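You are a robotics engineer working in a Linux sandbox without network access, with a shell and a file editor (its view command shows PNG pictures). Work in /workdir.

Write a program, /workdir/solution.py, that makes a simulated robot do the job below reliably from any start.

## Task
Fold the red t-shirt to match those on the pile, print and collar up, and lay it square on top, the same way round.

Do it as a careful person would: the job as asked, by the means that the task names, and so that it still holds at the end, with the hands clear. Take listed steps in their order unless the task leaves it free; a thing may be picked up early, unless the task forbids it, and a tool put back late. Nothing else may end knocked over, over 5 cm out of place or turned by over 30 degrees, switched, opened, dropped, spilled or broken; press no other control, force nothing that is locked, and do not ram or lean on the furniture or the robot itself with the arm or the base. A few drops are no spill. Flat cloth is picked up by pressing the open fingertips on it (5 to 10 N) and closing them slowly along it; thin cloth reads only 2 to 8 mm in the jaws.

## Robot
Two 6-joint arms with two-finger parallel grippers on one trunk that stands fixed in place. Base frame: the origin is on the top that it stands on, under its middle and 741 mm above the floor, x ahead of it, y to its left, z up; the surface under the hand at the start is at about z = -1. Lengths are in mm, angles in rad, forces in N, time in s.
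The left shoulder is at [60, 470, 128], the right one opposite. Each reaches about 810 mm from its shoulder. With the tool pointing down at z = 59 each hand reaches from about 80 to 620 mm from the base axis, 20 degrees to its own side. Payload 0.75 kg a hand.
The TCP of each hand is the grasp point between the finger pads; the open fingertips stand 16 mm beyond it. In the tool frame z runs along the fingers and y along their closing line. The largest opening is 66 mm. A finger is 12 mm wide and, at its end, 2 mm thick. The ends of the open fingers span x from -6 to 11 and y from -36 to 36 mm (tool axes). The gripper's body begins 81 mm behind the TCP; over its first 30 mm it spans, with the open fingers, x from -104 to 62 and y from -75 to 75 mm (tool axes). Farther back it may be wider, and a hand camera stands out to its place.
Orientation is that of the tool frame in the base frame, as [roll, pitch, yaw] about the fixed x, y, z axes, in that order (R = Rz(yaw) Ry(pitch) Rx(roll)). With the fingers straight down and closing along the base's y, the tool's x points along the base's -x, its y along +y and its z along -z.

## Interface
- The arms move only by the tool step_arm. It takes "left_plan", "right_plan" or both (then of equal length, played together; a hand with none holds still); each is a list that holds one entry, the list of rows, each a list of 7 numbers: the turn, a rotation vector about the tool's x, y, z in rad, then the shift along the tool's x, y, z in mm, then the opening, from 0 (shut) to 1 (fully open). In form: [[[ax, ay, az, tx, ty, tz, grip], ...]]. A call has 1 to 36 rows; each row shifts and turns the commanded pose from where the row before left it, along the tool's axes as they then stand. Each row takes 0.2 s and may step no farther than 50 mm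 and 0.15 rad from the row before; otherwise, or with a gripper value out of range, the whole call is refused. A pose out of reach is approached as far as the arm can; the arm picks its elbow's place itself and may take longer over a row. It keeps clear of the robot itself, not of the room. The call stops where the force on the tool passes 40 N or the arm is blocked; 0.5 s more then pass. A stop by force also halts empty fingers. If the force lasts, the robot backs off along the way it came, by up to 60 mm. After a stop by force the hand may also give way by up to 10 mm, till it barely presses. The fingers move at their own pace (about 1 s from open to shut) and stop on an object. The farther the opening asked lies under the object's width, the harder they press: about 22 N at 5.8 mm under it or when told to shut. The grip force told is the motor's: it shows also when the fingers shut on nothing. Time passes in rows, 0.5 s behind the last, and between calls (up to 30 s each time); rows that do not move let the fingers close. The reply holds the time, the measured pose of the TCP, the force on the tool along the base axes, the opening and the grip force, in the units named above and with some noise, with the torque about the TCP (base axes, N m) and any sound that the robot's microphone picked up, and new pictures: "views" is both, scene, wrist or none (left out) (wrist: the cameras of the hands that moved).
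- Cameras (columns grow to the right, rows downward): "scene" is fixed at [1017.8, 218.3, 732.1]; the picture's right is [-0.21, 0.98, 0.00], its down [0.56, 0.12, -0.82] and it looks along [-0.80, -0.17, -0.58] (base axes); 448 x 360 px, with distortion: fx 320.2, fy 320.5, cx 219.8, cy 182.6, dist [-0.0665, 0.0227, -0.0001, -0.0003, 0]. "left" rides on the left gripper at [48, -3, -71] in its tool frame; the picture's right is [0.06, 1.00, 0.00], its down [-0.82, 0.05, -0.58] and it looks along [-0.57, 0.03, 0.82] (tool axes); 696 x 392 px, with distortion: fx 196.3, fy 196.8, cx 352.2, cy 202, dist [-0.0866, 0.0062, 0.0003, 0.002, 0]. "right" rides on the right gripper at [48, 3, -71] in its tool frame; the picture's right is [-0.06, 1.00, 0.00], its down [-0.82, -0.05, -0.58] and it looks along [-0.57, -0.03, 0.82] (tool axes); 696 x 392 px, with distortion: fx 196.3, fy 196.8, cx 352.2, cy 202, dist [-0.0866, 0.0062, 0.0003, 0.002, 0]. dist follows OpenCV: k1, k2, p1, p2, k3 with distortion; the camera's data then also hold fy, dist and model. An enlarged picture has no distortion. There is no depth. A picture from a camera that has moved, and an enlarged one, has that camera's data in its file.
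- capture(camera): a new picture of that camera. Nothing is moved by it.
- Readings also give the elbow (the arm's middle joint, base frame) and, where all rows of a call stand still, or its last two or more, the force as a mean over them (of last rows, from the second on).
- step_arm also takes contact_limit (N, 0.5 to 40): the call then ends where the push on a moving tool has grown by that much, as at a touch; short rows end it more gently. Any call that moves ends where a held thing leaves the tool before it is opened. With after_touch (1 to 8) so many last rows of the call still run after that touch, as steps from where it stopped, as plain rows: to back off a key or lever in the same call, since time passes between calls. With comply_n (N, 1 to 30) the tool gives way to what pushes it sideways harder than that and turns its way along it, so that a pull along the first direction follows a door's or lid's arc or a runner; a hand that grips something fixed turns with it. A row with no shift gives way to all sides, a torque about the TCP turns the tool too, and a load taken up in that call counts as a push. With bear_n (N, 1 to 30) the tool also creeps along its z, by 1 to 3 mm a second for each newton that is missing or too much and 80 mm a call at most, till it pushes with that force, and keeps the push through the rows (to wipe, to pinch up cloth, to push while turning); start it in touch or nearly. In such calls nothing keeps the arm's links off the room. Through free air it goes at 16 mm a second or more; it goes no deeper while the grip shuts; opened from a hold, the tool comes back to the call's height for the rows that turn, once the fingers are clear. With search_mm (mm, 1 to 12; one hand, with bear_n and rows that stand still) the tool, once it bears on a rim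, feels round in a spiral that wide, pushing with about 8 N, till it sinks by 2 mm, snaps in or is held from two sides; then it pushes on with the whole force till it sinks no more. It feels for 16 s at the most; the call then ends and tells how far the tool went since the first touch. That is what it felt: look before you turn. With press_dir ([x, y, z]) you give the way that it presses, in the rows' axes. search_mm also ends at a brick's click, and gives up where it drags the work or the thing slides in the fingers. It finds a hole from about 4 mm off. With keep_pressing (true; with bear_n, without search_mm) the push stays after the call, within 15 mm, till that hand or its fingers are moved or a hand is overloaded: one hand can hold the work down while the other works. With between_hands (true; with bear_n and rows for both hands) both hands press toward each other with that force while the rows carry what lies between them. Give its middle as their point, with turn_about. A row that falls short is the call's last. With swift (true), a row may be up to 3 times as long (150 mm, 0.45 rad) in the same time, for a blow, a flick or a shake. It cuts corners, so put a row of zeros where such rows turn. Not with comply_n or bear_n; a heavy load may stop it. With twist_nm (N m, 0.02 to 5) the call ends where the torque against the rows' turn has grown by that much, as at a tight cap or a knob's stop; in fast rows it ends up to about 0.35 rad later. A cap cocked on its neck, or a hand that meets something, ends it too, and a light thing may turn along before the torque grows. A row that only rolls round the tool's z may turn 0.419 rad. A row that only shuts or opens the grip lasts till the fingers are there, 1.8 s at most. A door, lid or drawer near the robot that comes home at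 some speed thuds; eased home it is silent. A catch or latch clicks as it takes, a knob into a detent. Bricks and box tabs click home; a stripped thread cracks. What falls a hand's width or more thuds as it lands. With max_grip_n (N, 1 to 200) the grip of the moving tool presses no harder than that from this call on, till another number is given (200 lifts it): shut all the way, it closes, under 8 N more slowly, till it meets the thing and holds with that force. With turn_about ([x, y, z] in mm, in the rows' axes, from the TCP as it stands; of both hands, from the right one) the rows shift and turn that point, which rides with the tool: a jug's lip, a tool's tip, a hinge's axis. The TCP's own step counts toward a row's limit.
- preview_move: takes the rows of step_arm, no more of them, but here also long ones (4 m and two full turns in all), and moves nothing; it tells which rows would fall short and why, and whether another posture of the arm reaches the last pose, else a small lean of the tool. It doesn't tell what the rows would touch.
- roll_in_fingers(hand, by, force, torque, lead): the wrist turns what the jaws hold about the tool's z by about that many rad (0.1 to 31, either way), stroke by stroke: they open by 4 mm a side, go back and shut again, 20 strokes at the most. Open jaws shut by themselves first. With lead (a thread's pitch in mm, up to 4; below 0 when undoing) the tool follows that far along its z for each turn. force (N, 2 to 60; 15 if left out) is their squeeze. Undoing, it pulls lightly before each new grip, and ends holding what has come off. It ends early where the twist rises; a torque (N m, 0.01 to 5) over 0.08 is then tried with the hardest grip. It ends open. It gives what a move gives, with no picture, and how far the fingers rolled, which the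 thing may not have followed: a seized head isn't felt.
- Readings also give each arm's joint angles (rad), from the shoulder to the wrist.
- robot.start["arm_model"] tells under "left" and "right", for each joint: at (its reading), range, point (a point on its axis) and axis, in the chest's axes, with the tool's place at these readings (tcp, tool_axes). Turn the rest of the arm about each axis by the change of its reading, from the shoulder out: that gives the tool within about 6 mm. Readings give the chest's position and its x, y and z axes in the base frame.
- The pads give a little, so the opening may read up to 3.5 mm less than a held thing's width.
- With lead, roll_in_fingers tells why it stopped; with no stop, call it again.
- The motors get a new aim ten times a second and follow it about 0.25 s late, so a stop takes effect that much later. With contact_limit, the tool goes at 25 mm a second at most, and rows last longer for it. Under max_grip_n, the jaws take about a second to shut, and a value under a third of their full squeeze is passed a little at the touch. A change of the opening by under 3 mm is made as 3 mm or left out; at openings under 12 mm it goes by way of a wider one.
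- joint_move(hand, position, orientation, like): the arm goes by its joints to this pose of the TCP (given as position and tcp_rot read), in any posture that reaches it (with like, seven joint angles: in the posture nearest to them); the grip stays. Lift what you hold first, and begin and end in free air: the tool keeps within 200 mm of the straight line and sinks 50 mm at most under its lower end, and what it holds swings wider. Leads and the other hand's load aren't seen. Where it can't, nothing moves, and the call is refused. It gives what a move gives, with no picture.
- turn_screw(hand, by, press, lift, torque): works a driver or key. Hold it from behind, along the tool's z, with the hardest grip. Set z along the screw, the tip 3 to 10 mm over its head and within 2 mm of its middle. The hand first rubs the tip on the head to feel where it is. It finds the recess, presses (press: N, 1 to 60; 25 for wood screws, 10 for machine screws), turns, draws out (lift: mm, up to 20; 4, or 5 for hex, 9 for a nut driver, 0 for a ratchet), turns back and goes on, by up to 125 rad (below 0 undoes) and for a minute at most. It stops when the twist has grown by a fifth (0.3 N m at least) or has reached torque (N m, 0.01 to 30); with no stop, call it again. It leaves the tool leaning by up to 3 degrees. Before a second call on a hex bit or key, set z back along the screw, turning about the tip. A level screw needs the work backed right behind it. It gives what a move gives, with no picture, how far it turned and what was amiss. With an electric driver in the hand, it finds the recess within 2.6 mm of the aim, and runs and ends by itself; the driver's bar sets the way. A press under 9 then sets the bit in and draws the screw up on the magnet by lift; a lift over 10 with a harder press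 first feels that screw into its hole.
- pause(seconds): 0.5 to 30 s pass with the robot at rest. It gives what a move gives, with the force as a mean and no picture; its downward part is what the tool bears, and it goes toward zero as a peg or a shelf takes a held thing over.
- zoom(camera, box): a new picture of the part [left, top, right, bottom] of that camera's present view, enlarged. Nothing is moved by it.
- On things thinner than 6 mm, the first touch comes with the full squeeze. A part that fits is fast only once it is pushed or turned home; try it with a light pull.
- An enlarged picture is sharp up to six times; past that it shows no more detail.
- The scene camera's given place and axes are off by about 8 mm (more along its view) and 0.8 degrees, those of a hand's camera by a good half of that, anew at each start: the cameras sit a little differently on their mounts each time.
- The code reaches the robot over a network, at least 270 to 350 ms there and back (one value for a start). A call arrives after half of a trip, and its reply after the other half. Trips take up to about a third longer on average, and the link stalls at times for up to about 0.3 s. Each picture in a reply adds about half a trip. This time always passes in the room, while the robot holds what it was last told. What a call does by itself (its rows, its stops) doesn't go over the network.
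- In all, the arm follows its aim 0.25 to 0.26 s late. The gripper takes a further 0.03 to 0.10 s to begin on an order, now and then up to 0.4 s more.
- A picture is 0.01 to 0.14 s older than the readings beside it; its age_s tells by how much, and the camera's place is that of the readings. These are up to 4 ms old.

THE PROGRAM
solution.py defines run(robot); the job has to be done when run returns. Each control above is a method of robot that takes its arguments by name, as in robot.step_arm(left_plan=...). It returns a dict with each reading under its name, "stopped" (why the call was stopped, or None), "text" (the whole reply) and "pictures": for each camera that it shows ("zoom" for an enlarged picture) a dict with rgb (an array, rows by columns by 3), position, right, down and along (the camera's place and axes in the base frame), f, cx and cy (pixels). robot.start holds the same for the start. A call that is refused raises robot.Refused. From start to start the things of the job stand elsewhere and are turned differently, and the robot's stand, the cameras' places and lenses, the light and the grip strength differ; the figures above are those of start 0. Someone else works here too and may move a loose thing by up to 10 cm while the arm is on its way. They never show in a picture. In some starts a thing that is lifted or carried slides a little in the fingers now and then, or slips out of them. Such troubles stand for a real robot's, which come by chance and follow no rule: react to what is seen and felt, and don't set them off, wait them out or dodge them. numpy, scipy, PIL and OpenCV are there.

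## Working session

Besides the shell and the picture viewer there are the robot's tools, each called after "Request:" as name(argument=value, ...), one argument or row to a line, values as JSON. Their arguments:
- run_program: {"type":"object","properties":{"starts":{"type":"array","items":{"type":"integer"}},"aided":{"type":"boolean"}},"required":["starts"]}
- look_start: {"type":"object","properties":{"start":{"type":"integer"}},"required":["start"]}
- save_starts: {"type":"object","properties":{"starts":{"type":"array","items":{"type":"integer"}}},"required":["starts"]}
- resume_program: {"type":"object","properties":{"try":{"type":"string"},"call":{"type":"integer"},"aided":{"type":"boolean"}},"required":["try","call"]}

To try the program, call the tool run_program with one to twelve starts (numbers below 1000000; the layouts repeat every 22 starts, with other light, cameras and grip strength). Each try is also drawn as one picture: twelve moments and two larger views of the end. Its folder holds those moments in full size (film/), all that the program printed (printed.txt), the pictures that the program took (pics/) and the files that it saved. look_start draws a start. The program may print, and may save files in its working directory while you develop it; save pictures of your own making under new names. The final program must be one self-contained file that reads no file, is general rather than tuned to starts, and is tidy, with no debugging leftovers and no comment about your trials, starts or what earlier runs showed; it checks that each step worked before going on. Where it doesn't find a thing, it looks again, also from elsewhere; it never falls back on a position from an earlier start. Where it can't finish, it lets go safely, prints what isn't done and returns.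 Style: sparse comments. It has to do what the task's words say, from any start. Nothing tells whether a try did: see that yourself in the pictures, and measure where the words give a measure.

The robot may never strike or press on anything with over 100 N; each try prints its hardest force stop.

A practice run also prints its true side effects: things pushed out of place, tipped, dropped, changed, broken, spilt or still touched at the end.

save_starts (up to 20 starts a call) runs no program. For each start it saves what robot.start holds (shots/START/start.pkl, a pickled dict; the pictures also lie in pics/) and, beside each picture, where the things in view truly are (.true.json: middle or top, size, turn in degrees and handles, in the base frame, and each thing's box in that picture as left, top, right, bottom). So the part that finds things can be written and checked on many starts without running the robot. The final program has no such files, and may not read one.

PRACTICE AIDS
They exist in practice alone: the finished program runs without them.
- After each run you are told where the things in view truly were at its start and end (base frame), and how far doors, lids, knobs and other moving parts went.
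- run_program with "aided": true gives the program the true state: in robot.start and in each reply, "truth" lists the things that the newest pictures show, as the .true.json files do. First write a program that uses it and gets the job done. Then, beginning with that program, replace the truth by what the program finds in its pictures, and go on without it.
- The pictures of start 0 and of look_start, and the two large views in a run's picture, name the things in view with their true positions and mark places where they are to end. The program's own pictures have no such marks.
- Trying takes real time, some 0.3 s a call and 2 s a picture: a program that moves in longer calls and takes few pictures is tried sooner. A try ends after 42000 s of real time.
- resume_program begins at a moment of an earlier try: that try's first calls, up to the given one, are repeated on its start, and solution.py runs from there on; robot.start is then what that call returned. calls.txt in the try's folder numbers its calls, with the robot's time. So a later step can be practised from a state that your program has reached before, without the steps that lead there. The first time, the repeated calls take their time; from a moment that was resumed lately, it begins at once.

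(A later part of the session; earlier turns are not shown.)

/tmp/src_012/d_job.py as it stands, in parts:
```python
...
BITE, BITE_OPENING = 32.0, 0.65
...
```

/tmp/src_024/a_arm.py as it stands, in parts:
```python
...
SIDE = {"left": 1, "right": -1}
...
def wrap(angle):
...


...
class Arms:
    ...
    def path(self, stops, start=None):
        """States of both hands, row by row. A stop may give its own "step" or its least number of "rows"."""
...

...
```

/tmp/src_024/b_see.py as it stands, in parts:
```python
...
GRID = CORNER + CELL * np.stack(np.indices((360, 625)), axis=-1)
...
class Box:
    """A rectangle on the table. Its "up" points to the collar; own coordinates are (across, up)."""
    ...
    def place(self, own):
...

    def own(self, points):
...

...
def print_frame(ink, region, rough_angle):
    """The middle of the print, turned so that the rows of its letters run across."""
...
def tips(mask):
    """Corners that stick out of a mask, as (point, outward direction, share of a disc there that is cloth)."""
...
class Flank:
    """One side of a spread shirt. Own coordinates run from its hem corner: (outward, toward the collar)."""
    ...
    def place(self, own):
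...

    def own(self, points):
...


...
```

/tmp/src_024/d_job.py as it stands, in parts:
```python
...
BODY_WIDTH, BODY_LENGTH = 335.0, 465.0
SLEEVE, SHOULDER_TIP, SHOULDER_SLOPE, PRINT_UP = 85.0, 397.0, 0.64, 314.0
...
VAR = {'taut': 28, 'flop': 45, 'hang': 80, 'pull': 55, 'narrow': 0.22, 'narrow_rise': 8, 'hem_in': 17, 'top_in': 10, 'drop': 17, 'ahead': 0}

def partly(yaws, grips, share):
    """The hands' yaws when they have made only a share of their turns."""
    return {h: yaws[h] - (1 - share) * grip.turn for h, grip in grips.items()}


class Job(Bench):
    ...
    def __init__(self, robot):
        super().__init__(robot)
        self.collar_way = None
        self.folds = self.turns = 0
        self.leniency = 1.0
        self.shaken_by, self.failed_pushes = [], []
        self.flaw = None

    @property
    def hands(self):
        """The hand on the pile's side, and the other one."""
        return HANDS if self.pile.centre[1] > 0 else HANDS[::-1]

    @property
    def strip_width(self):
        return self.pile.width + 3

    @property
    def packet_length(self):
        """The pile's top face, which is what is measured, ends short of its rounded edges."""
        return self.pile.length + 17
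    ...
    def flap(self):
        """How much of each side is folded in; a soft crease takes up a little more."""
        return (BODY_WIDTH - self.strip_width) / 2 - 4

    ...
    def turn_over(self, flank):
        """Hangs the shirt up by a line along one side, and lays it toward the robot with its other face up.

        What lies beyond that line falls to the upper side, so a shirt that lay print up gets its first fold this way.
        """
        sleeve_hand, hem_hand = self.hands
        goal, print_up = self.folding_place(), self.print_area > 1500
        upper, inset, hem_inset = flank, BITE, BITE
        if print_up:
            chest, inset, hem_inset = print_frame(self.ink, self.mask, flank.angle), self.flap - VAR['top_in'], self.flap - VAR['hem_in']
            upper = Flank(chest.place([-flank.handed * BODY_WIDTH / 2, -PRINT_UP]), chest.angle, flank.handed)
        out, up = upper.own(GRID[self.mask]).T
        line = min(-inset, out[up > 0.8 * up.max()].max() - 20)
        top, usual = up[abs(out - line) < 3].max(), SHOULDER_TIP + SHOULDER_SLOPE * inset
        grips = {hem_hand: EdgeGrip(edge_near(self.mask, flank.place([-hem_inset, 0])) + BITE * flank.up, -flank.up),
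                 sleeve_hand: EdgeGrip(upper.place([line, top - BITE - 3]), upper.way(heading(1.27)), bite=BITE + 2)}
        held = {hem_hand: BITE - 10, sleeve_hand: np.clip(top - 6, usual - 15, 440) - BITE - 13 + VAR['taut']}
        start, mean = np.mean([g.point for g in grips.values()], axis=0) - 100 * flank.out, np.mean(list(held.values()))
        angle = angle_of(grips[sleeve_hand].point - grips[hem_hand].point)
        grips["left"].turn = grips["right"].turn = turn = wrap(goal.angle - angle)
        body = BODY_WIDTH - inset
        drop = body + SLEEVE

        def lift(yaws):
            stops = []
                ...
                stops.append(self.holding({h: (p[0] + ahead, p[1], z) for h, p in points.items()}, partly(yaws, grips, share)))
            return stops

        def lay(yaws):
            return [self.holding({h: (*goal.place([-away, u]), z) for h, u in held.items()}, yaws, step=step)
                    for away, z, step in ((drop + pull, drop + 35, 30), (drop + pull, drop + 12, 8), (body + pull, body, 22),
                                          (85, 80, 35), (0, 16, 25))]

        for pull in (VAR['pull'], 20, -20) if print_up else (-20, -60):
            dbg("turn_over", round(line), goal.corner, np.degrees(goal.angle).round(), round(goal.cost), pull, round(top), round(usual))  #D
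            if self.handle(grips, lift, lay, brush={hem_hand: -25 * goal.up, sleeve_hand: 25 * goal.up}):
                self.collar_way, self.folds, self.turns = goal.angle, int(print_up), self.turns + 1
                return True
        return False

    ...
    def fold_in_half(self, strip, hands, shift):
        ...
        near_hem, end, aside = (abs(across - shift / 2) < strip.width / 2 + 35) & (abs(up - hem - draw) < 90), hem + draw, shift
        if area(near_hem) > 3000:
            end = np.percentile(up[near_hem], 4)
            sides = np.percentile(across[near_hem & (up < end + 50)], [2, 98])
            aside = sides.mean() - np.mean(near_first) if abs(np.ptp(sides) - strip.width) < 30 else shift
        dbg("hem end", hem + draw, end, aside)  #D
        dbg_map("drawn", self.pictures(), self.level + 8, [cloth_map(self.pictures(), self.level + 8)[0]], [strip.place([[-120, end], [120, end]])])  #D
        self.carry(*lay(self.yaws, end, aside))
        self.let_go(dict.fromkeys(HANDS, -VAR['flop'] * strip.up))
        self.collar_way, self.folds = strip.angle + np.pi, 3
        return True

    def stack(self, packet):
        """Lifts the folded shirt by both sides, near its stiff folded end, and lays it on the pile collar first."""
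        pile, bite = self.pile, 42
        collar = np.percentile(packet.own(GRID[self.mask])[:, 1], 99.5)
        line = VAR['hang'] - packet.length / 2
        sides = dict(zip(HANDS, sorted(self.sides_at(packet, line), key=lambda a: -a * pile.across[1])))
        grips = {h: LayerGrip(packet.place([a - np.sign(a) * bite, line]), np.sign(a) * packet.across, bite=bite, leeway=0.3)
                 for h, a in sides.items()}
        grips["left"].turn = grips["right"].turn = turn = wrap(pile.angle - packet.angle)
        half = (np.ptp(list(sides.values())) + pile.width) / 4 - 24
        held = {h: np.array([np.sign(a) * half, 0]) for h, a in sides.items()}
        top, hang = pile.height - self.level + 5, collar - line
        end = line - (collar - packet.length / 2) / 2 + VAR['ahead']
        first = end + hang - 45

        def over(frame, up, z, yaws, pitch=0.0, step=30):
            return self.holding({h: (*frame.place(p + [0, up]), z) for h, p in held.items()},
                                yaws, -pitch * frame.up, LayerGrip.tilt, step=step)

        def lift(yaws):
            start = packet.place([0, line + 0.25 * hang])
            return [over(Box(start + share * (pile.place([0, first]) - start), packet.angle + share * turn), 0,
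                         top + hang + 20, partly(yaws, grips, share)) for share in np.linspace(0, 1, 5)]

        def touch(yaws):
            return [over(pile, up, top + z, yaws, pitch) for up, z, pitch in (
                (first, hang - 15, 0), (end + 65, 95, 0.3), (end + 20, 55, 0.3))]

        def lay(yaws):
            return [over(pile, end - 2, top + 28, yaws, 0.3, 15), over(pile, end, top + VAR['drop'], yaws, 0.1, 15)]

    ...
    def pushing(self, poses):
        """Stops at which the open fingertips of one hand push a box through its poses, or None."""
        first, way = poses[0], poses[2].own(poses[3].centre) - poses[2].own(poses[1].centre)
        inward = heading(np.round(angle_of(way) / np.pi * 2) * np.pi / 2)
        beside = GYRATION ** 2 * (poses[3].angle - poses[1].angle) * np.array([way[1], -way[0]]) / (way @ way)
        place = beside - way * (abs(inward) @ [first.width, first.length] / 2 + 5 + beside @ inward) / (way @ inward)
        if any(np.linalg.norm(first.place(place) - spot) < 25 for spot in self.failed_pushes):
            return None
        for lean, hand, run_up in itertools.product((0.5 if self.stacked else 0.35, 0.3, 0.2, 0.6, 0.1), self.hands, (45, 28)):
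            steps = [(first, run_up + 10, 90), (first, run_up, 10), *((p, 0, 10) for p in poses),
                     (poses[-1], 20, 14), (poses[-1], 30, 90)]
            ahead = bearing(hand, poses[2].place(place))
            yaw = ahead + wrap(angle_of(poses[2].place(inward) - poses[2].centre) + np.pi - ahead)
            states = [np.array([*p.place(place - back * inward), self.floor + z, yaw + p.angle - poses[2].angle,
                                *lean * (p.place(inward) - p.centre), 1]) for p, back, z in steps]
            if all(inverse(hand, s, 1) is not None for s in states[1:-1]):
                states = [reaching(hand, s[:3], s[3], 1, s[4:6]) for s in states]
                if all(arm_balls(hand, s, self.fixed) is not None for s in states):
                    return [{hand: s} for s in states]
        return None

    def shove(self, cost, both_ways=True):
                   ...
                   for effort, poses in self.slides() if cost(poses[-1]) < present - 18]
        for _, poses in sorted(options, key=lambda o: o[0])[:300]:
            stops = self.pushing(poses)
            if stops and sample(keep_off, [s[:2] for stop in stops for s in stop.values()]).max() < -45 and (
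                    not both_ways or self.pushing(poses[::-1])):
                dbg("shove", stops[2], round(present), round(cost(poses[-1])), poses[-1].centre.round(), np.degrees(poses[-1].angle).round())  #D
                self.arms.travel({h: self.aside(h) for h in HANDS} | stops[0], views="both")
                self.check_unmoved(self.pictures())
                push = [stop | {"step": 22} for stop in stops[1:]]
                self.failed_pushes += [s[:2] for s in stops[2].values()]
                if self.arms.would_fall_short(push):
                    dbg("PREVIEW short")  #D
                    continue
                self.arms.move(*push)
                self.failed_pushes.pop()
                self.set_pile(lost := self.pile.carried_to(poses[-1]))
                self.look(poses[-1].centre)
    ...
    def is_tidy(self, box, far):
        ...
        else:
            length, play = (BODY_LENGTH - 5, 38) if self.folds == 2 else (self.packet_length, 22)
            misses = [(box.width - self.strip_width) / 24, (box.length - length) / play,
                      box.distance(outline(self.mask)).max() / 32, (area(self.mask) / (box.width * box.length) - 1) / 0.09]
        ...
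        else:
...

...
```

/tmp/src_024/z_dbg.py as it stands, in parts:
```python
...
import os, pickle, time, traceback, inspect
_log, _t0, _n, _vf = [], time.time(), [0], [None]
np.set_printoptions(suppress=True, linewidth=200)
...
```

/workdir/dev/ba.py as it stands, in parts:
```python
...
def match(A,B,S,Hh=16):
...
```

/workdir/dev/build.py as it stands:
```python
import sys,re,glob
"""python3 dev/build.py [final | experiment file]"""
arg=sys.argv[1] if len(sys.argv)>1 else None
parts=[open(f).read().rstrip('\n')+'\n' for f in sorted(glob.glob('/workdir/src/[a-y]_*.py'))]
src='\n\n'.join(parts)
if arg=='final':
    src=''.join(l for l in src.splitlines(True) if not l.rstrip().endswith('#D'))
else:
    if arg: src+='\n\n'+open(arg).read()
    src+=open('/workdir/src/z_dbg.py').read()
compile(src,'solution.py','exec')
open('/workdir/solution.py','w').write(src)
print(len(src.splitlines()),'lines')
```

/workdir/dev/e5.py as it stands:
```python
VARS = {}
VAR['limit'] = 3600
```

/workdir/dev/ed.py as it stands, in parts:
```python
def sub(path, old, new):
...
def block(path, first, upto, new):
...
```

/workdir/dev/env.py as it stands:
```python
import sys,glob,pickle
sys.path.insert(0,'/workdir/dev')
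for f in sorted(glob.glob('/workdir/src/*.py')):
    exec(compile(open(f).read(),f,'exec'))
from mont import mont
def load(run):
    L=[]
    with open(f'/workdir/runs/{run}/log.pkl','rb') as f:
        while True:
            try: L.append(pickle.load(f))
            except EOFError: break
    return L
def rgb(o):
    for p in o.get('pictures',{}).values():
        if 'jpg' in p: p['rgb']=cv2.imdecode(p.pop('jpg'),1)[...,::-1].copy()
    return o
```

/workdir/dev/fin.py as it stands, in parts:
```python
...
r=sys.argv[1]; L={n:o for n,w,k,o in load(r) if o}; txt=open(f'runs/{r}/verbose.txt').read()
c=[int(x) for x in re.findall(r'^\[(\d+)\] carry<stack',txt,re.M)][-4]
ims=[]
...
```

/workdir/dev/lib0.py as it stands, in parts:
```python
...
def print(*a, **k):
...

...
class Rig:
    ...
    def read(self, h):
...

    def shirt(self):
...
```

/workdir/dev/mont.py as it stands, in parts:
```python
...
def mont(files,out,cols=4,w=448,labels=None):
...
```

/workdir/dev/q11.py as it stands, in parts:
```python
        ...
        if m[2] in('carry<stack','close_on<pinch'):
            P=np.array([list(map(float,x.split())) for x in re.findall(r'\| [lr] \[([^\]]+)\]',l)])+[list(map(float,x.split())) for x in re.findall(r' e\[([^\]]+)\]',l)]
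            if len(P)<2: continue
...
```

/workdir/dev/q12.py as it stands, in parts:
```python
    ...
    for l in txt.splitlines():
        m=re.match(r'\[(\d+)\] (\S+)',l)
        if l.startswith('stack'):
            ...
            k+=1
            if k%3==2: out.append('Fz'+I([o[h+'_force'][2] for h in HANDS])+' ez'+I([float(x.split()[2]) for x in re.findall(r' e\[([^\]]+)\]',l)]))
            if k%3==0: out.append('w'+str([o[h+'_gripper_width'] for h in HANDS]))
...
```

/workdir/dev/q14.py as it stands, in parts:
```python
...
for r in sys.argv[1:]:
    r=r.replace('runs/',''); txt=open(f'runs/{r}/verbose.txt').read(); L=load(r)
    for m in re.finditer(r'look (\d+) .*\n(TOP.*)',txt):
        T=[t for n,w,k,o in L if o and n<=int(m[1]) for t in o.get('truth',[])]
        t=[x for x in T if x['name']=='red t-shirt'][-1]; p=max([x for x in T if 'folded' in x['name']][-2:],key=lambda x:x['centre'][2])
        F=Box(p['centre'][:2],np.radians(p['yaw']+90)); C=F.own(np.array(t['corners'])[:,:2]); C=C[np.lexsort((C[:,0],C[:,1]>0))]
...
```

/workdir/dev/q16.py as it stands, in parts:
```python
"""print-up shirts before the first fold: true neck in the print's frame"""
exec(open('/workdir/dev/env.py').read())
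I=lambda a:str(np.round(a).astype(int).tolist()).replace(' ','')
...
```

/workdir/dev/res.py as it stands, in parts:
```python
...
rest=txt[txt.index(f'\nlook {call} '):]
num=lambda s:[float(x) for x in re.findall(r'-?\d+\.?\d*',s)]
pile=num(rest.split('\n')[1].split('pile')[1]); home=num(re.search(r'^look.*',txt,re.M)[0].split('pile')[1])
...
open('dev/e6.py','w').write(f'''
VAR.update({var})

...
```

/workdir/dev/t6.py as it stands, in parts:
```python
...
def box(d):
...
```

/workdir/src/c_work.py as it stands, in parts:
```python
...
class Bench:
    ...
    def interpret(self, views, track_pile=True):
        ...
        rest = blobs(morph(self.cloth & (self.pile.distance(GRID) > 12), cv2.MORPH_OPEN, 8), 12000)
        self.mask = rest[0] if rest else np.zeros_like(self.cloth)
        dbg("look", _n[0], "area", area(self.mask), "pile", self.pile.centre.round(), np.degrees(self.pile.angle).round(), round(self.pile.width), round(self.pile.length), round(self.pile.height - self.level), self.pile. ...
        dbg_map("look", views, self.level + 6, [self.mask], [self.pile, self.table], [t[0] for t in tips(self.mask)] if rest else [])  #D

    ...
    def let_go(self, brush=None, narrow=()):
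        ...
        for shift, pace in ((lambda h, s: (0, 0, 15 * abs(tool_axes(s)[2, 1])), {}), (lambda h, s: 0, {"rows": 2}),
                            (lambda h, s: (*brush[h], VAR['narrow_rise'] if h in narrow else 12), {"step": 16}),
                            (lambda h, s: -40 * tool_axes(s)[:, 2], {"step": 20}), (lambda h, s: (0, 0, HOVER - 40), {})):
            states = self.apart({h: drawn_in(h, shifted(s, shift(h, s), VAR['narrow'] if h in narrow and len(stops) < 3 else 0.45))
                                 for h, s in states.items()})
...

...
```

View /workdir/pics/a.png

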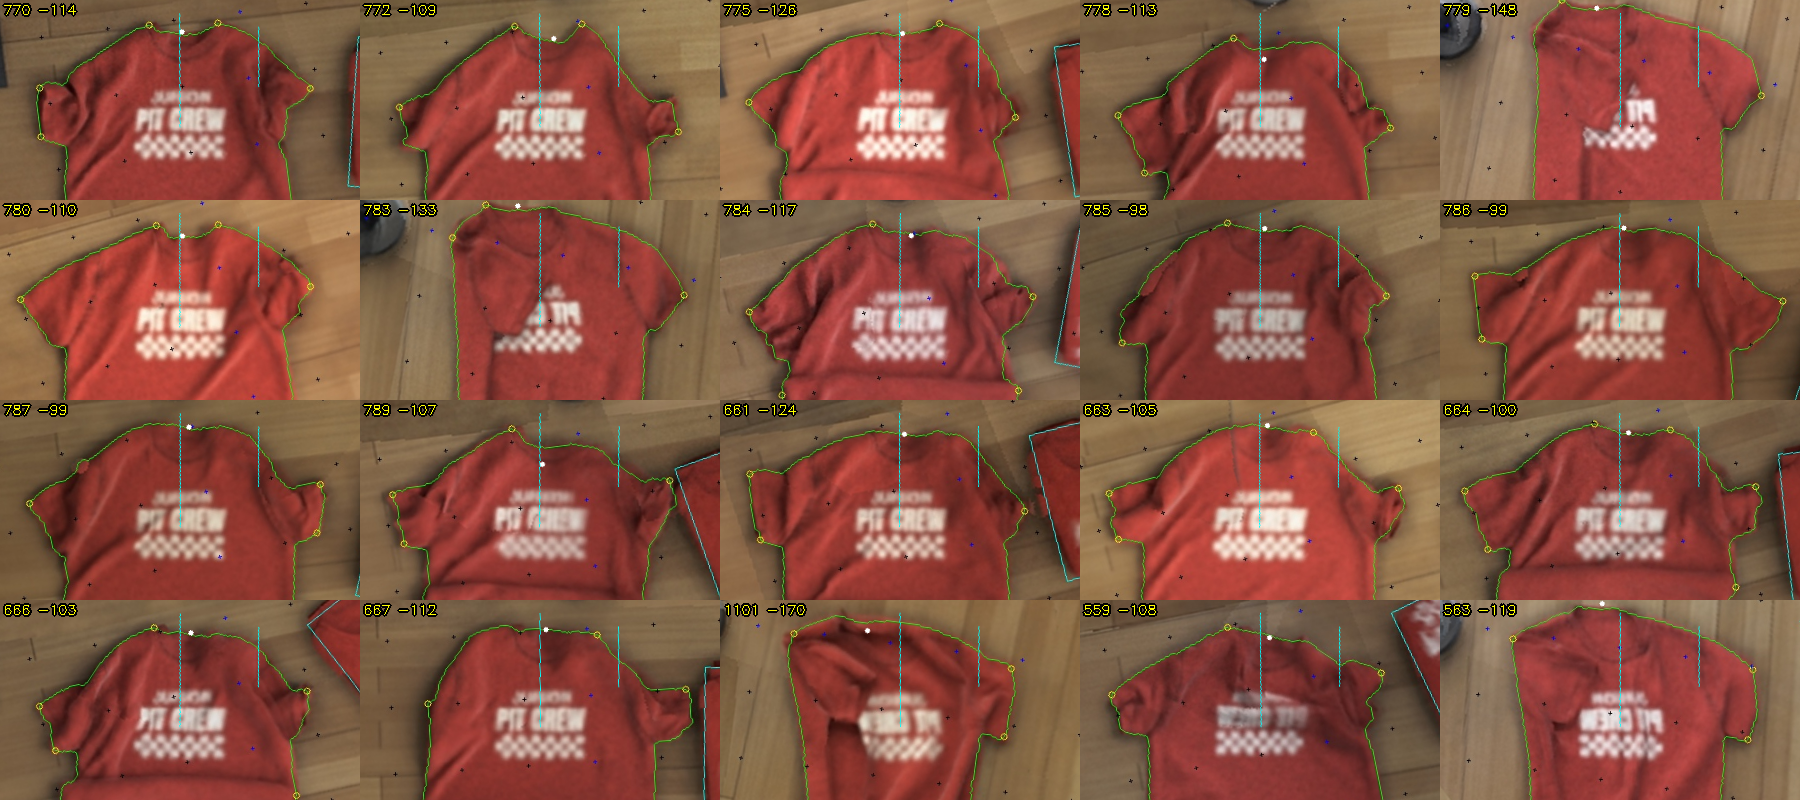

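```bash
cd /workdir && cat > dev/q17.py <<'E'
"""true corners across, in the packet's frame before and in the pile's (seen) frame after; hands in the pile's frame"""
exec(open('/workdir/dev/env.py').read())
import re
I=lambda a:str(np.round(a).astype(int).tolist()).replace(' ','')
num=lambda s:[float(x) for x in re.findall(r'-?\d+\.?\d*',s.replace('float64',''))]
for r in sys.argv[1:]:
    r=r.replace('runs/',''); L={n:o for n,w,k,o in load(r) if o}; txt=open(f'runs/{r}/verbose.txt').read(); out=[]; on=False; last=None
    def show(t,F):
        C=F.own(np.array(t['corners'])[:,:2]); C=C[np.lexsort((C[:,0],C[:,1]>0))]; out.append(I(C[:,0])+' n'+I(F.own(np.array(t['neck'][:2]))[0]))
    for l in txt.splitlines():
        m=re.match(r'\[(\d+)\] (\S+)',l)
        if l.startswith('look'): v=num(l.split('pile')[1]); PB=Box(v[:2],np.radians(v[2]))
        if l.startswith('stack'): on=True; v=num(l); show(last,Box(v[:2],v[2])); out.append('sides'+I(sorted(v[6:8])))
        if on and l.startswith('REGRIP'): out.append('RE'+I(num(l)))
        if l.startswith('TOP'): out.append('hands'+I(PB.own(P[::-1,:2]))+'z'+I(P[1,2]-P[0,2])); show(last,PB); on=False; out.append('pile err'+I([*PB.own(np.array(slab['centre'][:2])),np.degrees(wrap(np.radians(slab['yaw']+90)-PB.angle))]))
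        if not m: continue
        o=L[int(m[1])]; t=[t for t in o.get('truth',[]) if t['name']=='red t-shirt']
        if t: last=t[0]
        t=[t for t in o.get('truth',[]) if 'folded' in t['name'] and t['centre'][2]>15]
        if t: slab=t[0]
        if m[2]=='carry<stack': P=np.array([list(map(float,x.split())) for x in re.findall(r'\| [lr] \[([^\]]+)\]',l)])+[list(map(float,x.split())) for x in re.findall(r' e\[([^\]]+)\]',l)]
    if out: print(r[9:],*out)
E
python3 dev/q17.py runs/024_*; grep -B3 -A8 "passed its limit" runs/024_start780/verbose.txt | cut -c1-250 | head -14; grep -E "^shove|^look" runs/024_start783/verbose.txt | tail -10 | cut -c1-200 | sed -E 's/([0-9]\.[0-9]{2})[0-9]+/\1/g; s/  +/ /g'
```

```text
770 [-108,105,-109,88] n-14 sides[-105,105] RE[-1,0] hands[[-80,-43],[75,-51]]z-6 [-107,106,-129,101] n-31 pile err[-2,0,1]
772 [-104,104,-99,85] n-15 sides[-104,107] hands[[-81,-47],[76,-47]]z-1 [-108,102,-125,110] n-27 pile err[-1,5,2]
775 [-107,102,-100,92] n-20 sides[-102,102] hands[[-79,-31],[76,-34]]z-2 [-98,109,-112,92] n-30 pile err[1,-3,2]
778 [-101,109,-104,101] n-17 sides[-100,104] hands[[-79,-49],[73,-48]]z-4 [-100,115,-119,104] n-22 pile err[1,4,1]
779 [-98,100,-98,107] n37 sides[-102,103] hands[[82,-43],[-75,-38]]z4 [-104,96,-116,103] n27 pile err[-6,7,0]
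780 [-109,100,-101,95] n-11 sides[-101,104] hands[[-76,-32],[77,-40]]z0 [-111,98,-116,111] n-17 pile err[0,0,2]
783 [-100,100,-93,101] n40 sides[-98,96] hands[[76,-44],[-75,-41]]z7 [-93,106,-106,100] n37 pile err[1,-1,0]
784 [-120,81,-98,86] n-15 sides[-104,103] hands[[-78,-45],[71,-35]]z-2 [-122,82,-115,95] n-29 pile err[8,-8,2]
785 [-116,113,-92,112] n6 sides[-109,111] hands[[-88,-47],[82,-46]]z-5 [-110,120,-119,116] n-4 pile err[-5,0,1]
786 [-106,96,-113,87] n-11 sides[-103,105] RE[-1,0] hands[[-85,-45],[70,-44]]z-3 [-95,111,-136,97] n-14 pile err[-1,2,2]
787 [-107,101,-107,84] n-14 sides[-104,103] hands[[-80,-48],[74,-47]]z-2 [-90,119,-114,102] n-8 pile err[3,1,2]
789 [-105,94,-112,81] n-29 sides[-103,103] RE[-1,0] hands[[-80,-48],[64,-45]]z-2 [-108,90,-126,77] n-29 pile err[-4,-2,3]
tidy 3 [-0.31 -0.22  0.42 -0.09 -0.12]
shove {'left': array([296.06565172, 488.63891047,   6.4435465 ,   1.78337998,   0.07384513,  -0.34212117,   1.        ])} 165 0 [326. 230.] -179.0
[65] shove<wrapped t=261.0 real=2394 rows=16 | l [284 542  86] e[-2 -1  0] F[-1  0  2] w65.9 | r [ 260 -480  290] e[ 1 -1  3] F[2 0 3] w65.9
[67] shove<wrapped t=266.1 real=2403 rows=20 stops so far: 1, the hardest at 40 N stopped in row 17 (left hand): the force on the tool passed its limit at 40 N (the readings are from after the | l [335 370  86] e[  0  -4 -78] F[3 0 0] w65.9
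SETBACK a move ended early: stopped in row 17 (left hand): the force on the tool passed its limit at 40 N (the readings are from after the stop); the commanded pose is now the measured one
[68] tour<look t=269.6 real=2407 rows=13 stops so far: 1, the hardest at 40 N | l [420 280 280] e[-1  2 -3] F[-7  4 -5] w65.9 | r [ 420 -280  280] e[-1 -1 -1] F[-6 -3 -4] w65.9
[69] tour<look t=271.9 real=2410 rows=5 stops so far: 1, the hardest at 40 N | l [210 280 290] e[ 2 -3 -2] F[ 3 -4  3] w65.9 | r [ 210 -280  290] e[ 3 -1  2] F[2 3 3] w65.9
[70] tour<look t=276.3 real=2415 rows=16 stops so far: 1, the hardest at 40 N | l [300 200 410] e[-3  0 -5] F[-3  3 -5] w65.9 | r [ 300 -200  410] e[-4 -2 -2] F[-3 -2 -4] w65.9
look 70 area 48550.0 pile [339. 247.] -176.0 209 225 36 [ -3. -58.]
box 3 [230. -48.] 286.0 205 240 ink 9993.75 far {'corner': [96.98, 42.4], 'angle': 4.96, 'width': 207.74, 'length': 247.3, 'whole': 0.0}
tidy 3 [-0.3  -0.06  0.38 -0.15 -0.1 ]
stack [229.85622855 -47.97594136] 4.984520938749883 204.9665090163632 240.21849262628234 -1.7699709703656303 {'left': np.float64(104.47498740289738), 'right': np.float64(-100.76869459681711)} 164 -42
plan 0.28 0 [] {'left': [132.89, -33.39, -3.56, -1.3, 0.19, 0.05, 0.82], 'right': [301.69, 13.71, -3.56, 1.84, -0.19, -0.05, 0.82]}
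look 84 area 48931.25 pile [ 319. -299.] -12.0 206 226 36 [ -2. -56.]
shove {'right': array([ 366.40, -420.07, 8.45, -1.78, 0.07, 0.34, 1. ])} 80 0 [ 320. -254.] 11.0
look 93 area 48518.75 pile [ 329. -260.] 7.0 204 225 36 [ -3. -57.]
look 108 area 0.0 pile [ 329. -260.] 7.0 204 225 36 [ -3. -57.]
shove {'right': array([ 450.27, -286.15, 8.45, 0.11, -0.49, -0.05, 1. ])} 189 36 [ 175. -215.] -39.0
look 117 area 12768.75 pile [ 145. -215.] -21.0 214 219 72 [ 6. -27.]
shove {'right': array([ 179.23, -107.79 , 8.45, 1.20, -0.18, -0.46, 1. ])} 40 20 [ 141. -244.] -27.0
look 126 area 14018.75 pile [ 135. -237.] -21.0 215 219 72 [ 5. -27.]
shove {'right': array([ 47.96, -145.68, 8.45, 2.77, 0.18, -0.07, 1. ])} 33 10 [ 162. -250.] -32.0
look 135 area 0.0 pile [ 162. -247.] -28.0 213 215 72 [ 7. -27.]
```

```bash
cd /workdir && grep -h "passed its limit" runs/0[12]*/verbose.txt | grep "^\[" | sed -E 's/stops so far.*stopped//; s/: the force[^|]*//' | cut -c1-170; python3 - <<'E'
exec(open('/workdir/dev/env.py').read())
for r,n in (('024_start780',67),):
    for k,w,kw,o in load(r):
        if k==n and o: print(o['text'][:1500]); print(np.round(kw['left_plan'][0],2)[12:])
E
python3 - <<'E'
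import sys; sys.path.insert(0,'/workdir/dev')
from mont import mont
import cv2
mont([cv2.imread(f'/workdir/runs/024_start783/m{n}_look.jpg')[:560,150:750] for n in (117,126,135)],'/workdir/pics/a.png',3,500)
E
```

```text
[38] carry<turn_over t=175.5 real=2410 rows=22  in row 22 (left hand)| l [593 290  25] e[-9  3  2] F[ 2 -2  2] w3.8 | r [493 -26  25] e[-6 -9 -2] F[-3 -2 -1] w2.3
[55] carry<pinch t=247.2 real=2928 rows=8  in row 7 (left hand)| l [146 287  20] e[  3  12 -24] F[1 3 5] w44.8 | r [211 -11  20] e[ -1   1 -22] F[ 0 -1  2] w2.7
[20] let_go<handle t=88.5 real=1018 rows=6  in row 1 (right hand)| l [496 180 132] e[   0   -3 -131] F[-5  4 -1] w29.3 | r [ 659 -212  128] e[   5   16 -123] F[-4 -1 -2] 
[25] carry<pinch t=105.2 real=630 rows=8  in row 7 (left hand)| l [135 274  19] e[  2  -2 -24] F[0 2 4] w14.2 | r [279 -19  19] e[  2   0 -25] F[-1 -2  1] w3.8
[32] carry<pinch t=133.3 real=724 rows=8  in row 7 (left hand)| l [141 268  19] e[ 13   4 -24] F[3 4 7] w4.6 | r [278 -16  19] e[ -3   1 -25] F[-3 -2  0] w3.8
[39] carry<pinch t=162.2 real=825 rows=8  in row 7 (left hand)| l [151 267  19] e[  8  -1 -24] F[ 0  0 -1] w5.5 | r [275 -16  19] e[ -2   2 -25] F[-1 -1  2] w3.9
[53] carry<pinch t=214.6 real=1176 rows=8  in row 7 (right hand)| l [141 -49  20] e[  1   1 -23] F[ 2 -2  4] w3.1 | r [ 257 -367   20] e[  0   2 -22] F[5 2 3] w37.2
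[60] carry<pinch t=240.1 real=1254 rows=8  in row 7 (right hand)| l [131 -56  20] e[ -2  -2 -23] F[0 2 2] w2.7 | r [ 251 -372   20] e[ -3   1 -23] F[-2  0  6] w33.2
[67] carry<pinch t=265.3 real=1333 rows=8  in row 7 (right hand)| l [119 -59  20] e[ -1  -2 -23] F[0 1 3] w6.9 | r [ 241 -369   20] e[ -1   0 -22] F[-3 -1 10] w40.7
[54] carry<pinch t=237.0 real=1561 rows=8  in row 7 (right hand)| r [ 379 -401   16] e[  1   0 -22] F[0 0 1] w10.2
[61] carry<pinch t=264.8 real=1642 rows=8  in row 7 (right hand)| r [ 382 -406   16] e[ -4   2 -22] F[-2  0  5] w35.5
[61] shove<shove_until t=260.5 real=1628 rows=19  in row 12 (left hand)| l [412 384  82] e[-46  44 -80] F[ 4  1 -1] w65.8
[53] pinch<take t=218.2 real=1566 rows=8  in row 7 (right hand)| l [190 -63  21] e[ 18   1 -22] F[ 2 -1  4] w3.6 | r [ 256 -370   22] e[  3   1 -23] F[1 0 5] w2.9
[84] shove<shove_until t=342.6 real=2620 rows=19  in row 6 (left hand)| l [216 246  86] e[ 22 122 -73] F[-1  2  6] w66.1
[17] pinch<take t=69.2 real=201 rows=8  in row 7 (left hand)| l [ 38 243  24] e[  5  -3 -25] F[2 2 2] w17.9 | r [109  67  20] e[ -5   8 -19] F[-1  0  3] w7.3
[39] carry<handle t=163.2 real=1539 rows=28  in row 28 (left hand)| l [611 368  11] e[-30   0  14] F[-2  0  5] w2.2 | r [541  42  11] e[-24   4  11] F[ 3  4 -4] w3.6
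[41] tour<look t=167.5 real=1571 rows=8  in row 3 (left hand)| l [420 280 280] e[ 148   83 -178] F[-3  2 -2] w43.1 | r [ 420 -280  280] e[  74  292 -117] F[-8 -6 -4] w42.
[25] pinch<take t=99.7 real=219 rows=8  in row 7 (right hand)| l [ 315 -175   16] e[ -2  -8 -14] F[ 4 -7  2] w3.6 | r [ 313 -367   21] e[ -2  -1 -22] F[-1 -1  6] w3.6
[37] close_on<pinch t=148.7 real=877 rows=2  in row 1 (left hand)| l [180  29  21] e[-10   2 -14] F[ 0 -3  0] w25.7 | r [ 158 -254   24] e[  0  -1 -26] F[-1 -3  0] w2.1
[29] close_on<pinch t=124.3 real=1172 rows=2  in row 1 (right hand)| l [181  36  22] e[  1  -2 -22] F[ 1 -1  5] w3.1 | r [ 220 -248   22] e[ -3   3 -22] F[0 0 1] w28.4
[67] shove<wrapped t=267.2 real=2745 rows=16  in row 12 (left hand)| l [319 361  88] e[-16   1 -80] F[ 4 -2 -2] w65.6
[67] shove<wrapped t=266.1 real=2403 rows=20  in row 17 (left hand)| l [335 370  86] e[  0  -4 -78] F[3 0 0] w65.9
t: 266.1
left_position: [335.3, 373.0, 22.4]
left_tcp_rot: [-3.102, -0.332, -1.629]
left_force: [3.3, 0.2, 0.5]
left_moment: [0.0, 0.07, -0.07]
left_gripper_width: 65.9
left_grip_force: 0.0
left_joint angles: [0.115, 0.017, 0.0, 2.358, 0.485, 0.766, 1.283]
left_elbow: [124.0, 462.0, 426.9]
right_position: [263.5, -483.3, 307.8]
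right_tcp_rot: [-3.131, -0.004, -3.116]
right_force: [1.2, -0.8, 1.2]
right_moment: [0.06, -0.01, 0.09]
right_gripper_width: 65.9
right_grip_force: 0.0
right_joint angles: [-0.054, -0.471, 0.0, 1.754, -0.01, 1.862, -0.086]
right_elbow: [-22.9, -465.1, 422.0]
left joints allow a turn about the tool's z of: [4.363, -1.745]
chest position: [-0.0, -0.1, 128.1]
chest axes: [[1.0, 0.0, 0.0], [0.0, 1.0, 0.0], [0.0, 0.0, 1.0]]
stops so far: 1, the hardest at 40 N
stopped in row 17 (left hand): the force on the tool passed its limit at 40 N (the readings are from after the stop); the commanded pose is now the measured one
[[ -0.01   0.     0.02  17.82  -4.65   6.21   1.  ]
 [ -0.01   0.     0.02  17.92  -4.17   6.23   1.  ]
 [ -0.01   0.     0.02  17.81  -4.62   6.23   1.  ]
 [ -0.    -0.    -0.   -17.79   1.68 -10.31   1.  ]
 [  0.    -0.    -0.     3.55  -0.52 -18.83   1.  ]
 [  0.    -0.    -0.     3.54  -0.52 -18.83   1.  ]
 [  0.    -0.    -0.     3.54  -0.52 -18.83   1.  ]
 [  0.    -0.    -0.     3.54  -0.51 -18.83   1.  ]]
```

View /workdir/pics/a.png

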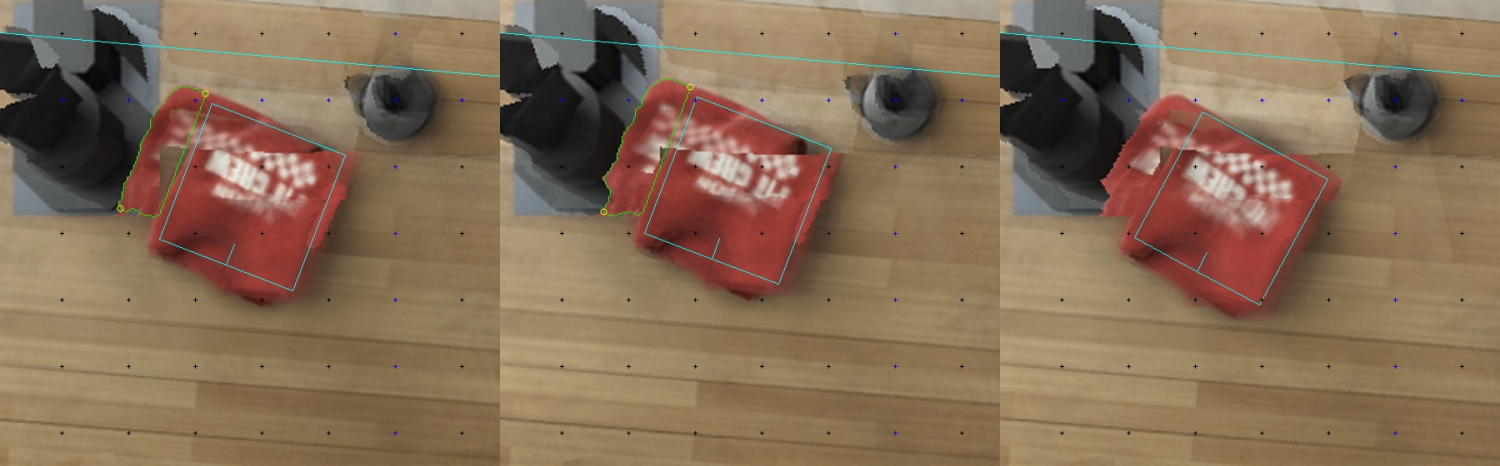

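```bash
cd /workdir && python3 - <<'E'
exec(open('dev/ed.py').read())
sub(D,'''    @property
    def strip_width(self):
        return self.pile.width + 3

''','')
s=open(D).read().replace('self.strip_width','self.pile.width'); open(D,'w').write(s)
sub(D,'''        """How much of each side is folded in; a soft crease takes up a little more."""
        return (BODY_WIDTH - self.pile.width) / 2 - 4''','''        """How much narrower the first fold makes the shirt."""
        return (BODY_WIDTH - self.pile.width) / 2 + 5''')
sub(D,'''            chest, inset, hem_inset = print_frame(self.ink, self.mask, flank.angle), self.flap - VAR['top_in'], self.flap - VAR['hem_in']
            upper = Flank(chest.place([-flank.handed * BODY_WIDTH / 2, -PRINT_UP]), chest.angle, flank.handed)
''','''            chest, inset, hem_inset = print_frame(self.ink, self.mask, flank.angle), self.flap - 10, self.flap - 17
            # Having hung by the other shoulder draws the collar toward it.
            seam = BODY_WIDTH / 2 - (30 if self.turns else 0)
            upper = Flank(chest.place([-flank.handed * seam, -PRINT_UP]), chest.angle, flank.handed)
''')
sub(D,"- BITE - 13 + VAR['taut']}","- BITE + 15}")
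sub(D,"VAR['pull']","55")
sub(D,"-VAR['flop'] * strip.up","-45 * strip.up")
sub(D,'''        collar = np.percentile(packet.own(GRID[self.mask])[:, 1], 99.5)
        line = VAR['hang'] - packet.length / 2
''','''        low, high = np.percentile(packet.own(GRID[self.mask]), [0.5, 99.5], axis=0)
        line = 80 - packet.length / 2
''')
sub(D,'''        held = {h: np.array([np.sign(a) * half, 0]) for h, a in sides.items()}
        top, hang = pile.height - self.level + 5, collar - line
        end = line - (collar - packet.length / 2) / 2 + VAR['ahead']
''','''        aside, end = [np.mean(list(sides.values())), line + 2] - (low + high) / 2
        held = {h: np.array([aside + np.sign(a) * half, 0]) for h, a in sides.items()}
        top, hang = pile.height - self.level + 5, high[1] - line
''')
sub(D,"top + VAR['drop']","top + 17")
sub(D,'''            return [over(pile, up, top + z, yaws, pitch) for up, z, pitch in (''','''            return [over(askew, up, top + z, yaws, pitch) for up, z, pitch in (''')
sub(D,'''        first = end + hang - 45
''','''        first = end + hang - 45
        # The hanging end drifts toward the outstretched arm.
        askew = Box(pile.centre + [0, 6 * SIDE[self.hands[0]]], pile.angle)
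''')
sub(D,"(pile.place([0, first]) - start)","(askew.place([0, first]) - start)")
sub(D,'''            length, play = (BODY_LENGTH - 5, 38) if self.folds == 2 else (self.packet_length, 22)
            misses = [(box.width - self.pile.width) / 24, (box.length - length) / play,''',
'''            size, play = (([self.pile.width - 8, BODY_LENGTH - 5], [22, 38]) if self.folds == 2 else
                          ([self.pile.width + 1, self.packet_length], [18, 22]))
            misses = [*np.subtract([box.width, box.length], size) / play,''')
block(D,"VAR = {","\n\ndef partly","")
sub(C,"VAR['narrow_rise']","8"); sub(C,"VAR['narrow']","0.22")
sub(C,"self.mask = rest[0] if rest else np.zeros_like(self.cloth)","self.mask = rest[0] if rest and not self.stacked else np.zeros_like(self.cloth)")
sub(C,"tips(self.mask)] if rest else [])  #D","tips(self.mask)] if self.mask.any() else [])  #D")
sub(D,"(first, run_up, 10), *((p, 0, 10) for p in poses),\n                     (poses[-1], 20, 14)","(first, run_up, 12), *((p, 0, 12) for p in poses),\n                     (poses[-1], 20, 18)")
sub(D,'''push = [stop | {"step": 22} for stop in stops[1:]]''','''push = [stop | {"step": step} for stop, step in zip(stops[1:], (22, 18, 22, 22, 22, 12, 8, 22))]''')
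sub('src/z_dbg.py',"_log, _t0,","_log, _t0,")
E
printf "VARS = {}\nVAR = {'limit': 4200}\n" > dev/e5.py; sed -i 's/^VAR.update({var})/VAR = {var}/' dev/res.py; grep -n "VAR" src/[a-d]*.py; sed -i 's/^_log, _t0, _n, _vf = /VAR = globals().get("VAR", {})\n&/' src/z_dbg.py; sed -n 1,14p src/d_job.py; sh dev/all6.sh | sed -E 's/\(\[[^)]*\)//g'
```

```text
# ---------------------------------------------------------------- the steps of the job

BODY_WIDTH, BODY_LENGTH = 335.0, 465.0
SLEEVE, SHOULDER_TIP, SHOULDER_SLOPE, PRINT_UP = 85.0, 397.0, 0.64, 314.0
COLLAR_LINE = np.r_[np.linspace([0, BODY_LENGTH - 10], [-200, BODY_LENGTH - 10], 5), [[-260, 410], [-330, 370]]]
RIM = np.array([p for p in itertools.product(np.linspace(-0.5, 0.5, 5), repeat=2) if 0.5 in np.abs(p)])
GYRATION = 90.0
MOST_STEPS = 30


def partly(yaws, grips, share):
    """The hands' yaws when they have made only a share of their turns."""
    return {h: yaws[h] - (1 - share) * grip.turn for h, grip in grips.items()}

##### 110 [289. 250.]    275 622 shake spread turnUP turnDOWN again side unstrip half unpack stack off [289. 250.] 169 1 0 258.9 11
##### 111 [ 267. -225.]    295 602 push SHAKE-FAILS spread turnUP turnDOWN again side unstrip half unpack stack off push [ 288. -280.] 16 12 12 252.9 13
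##### 113 [394. 347.]    295 602 shake spread turnUP turnDOWN again side unstrip half unpack push stack off push [391. 230.] -205 7 1 287.7 14
##### 114 [318. 112.]    295 602 push shake spread turnUP turnDOWN again side unstrip half unpack stack off push [304. 262.] 180 19 1 281.6 13
##### 116 [192. 261.]    295 602 shake spread turnUP turnDOWN again side unstrip half unpack stack off [192. 261.] -153 38 0 259.5 15
##### 117 [355. 222.]    295 602 push shake spread turnUP turnDOWN again side unstrip half unpack push stack off [347. 236.] -188 6 44 280.5 14
##### 119 [ 212. -262.]    295 602 shake spread turnUP turnDOWN again side unstrip half unpack stack OFF-FAILS [ 212. -262.] -15 15 0 233.5 11
##### 121 [322. 454.]    295 602 shake spread turnUP turnDOWN again side unstrip half unpack push stack off push [310. 244.] 174 0 2 287.2 14
##### 122 [352. 446.]    305 601 shake spread turnUP turnDOWN again side unstrip half unpack push stack off push [298. 259.] 170 1 2 286.3 15
##### 123 [ 199. -198.]    280 617 push shake spread turnUP turnDOWN again side unstrip half unpack stack off push [ 307. -247.] 2 0 2 281.8 14
##### 128 [295. 276.]    295 602 shake spread turnUP turnDOWN again side unstrip half unpack push stack off push [309. 233.] -177 0 10 281.5 13
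##### 129 [276. 197.]    285 612 push shake spread turnUP turnDOWN again side unstrip half unpack stack off push [274. 257.] -169 13 1 277.4 13
##### 14 [225. 198.]    305 599 push shake spread turnUP turnDOWN again side unstrip half unpack push stack off push [291. 267.] 160 2 6 294.9 15
##### 16 [351. 289.]    295 602 shake spread turnUP turnDOWN again side unstrip half unpack push stack off push [327. 250.] 160 0 1 281.5 13
##### 5 [261. 221.]    280 617 push shake spread turnUP turnDOWN again side unstrip half unpack stack off push [303. 237.] -180 0 1 280.4 14
##### 61 [334. 327.]    295 602 shake spread turnUP turnDOWN again side unstrip half unpack push stack off push [309. 257.] 167 2 1 280.6 15
```

```bash
cd /workdir && python3 dev/build.py dev/e5.py && rm -rf /tmp/src_025 && cp -r src /tmp/src_025
```

```text
1738 lines
```

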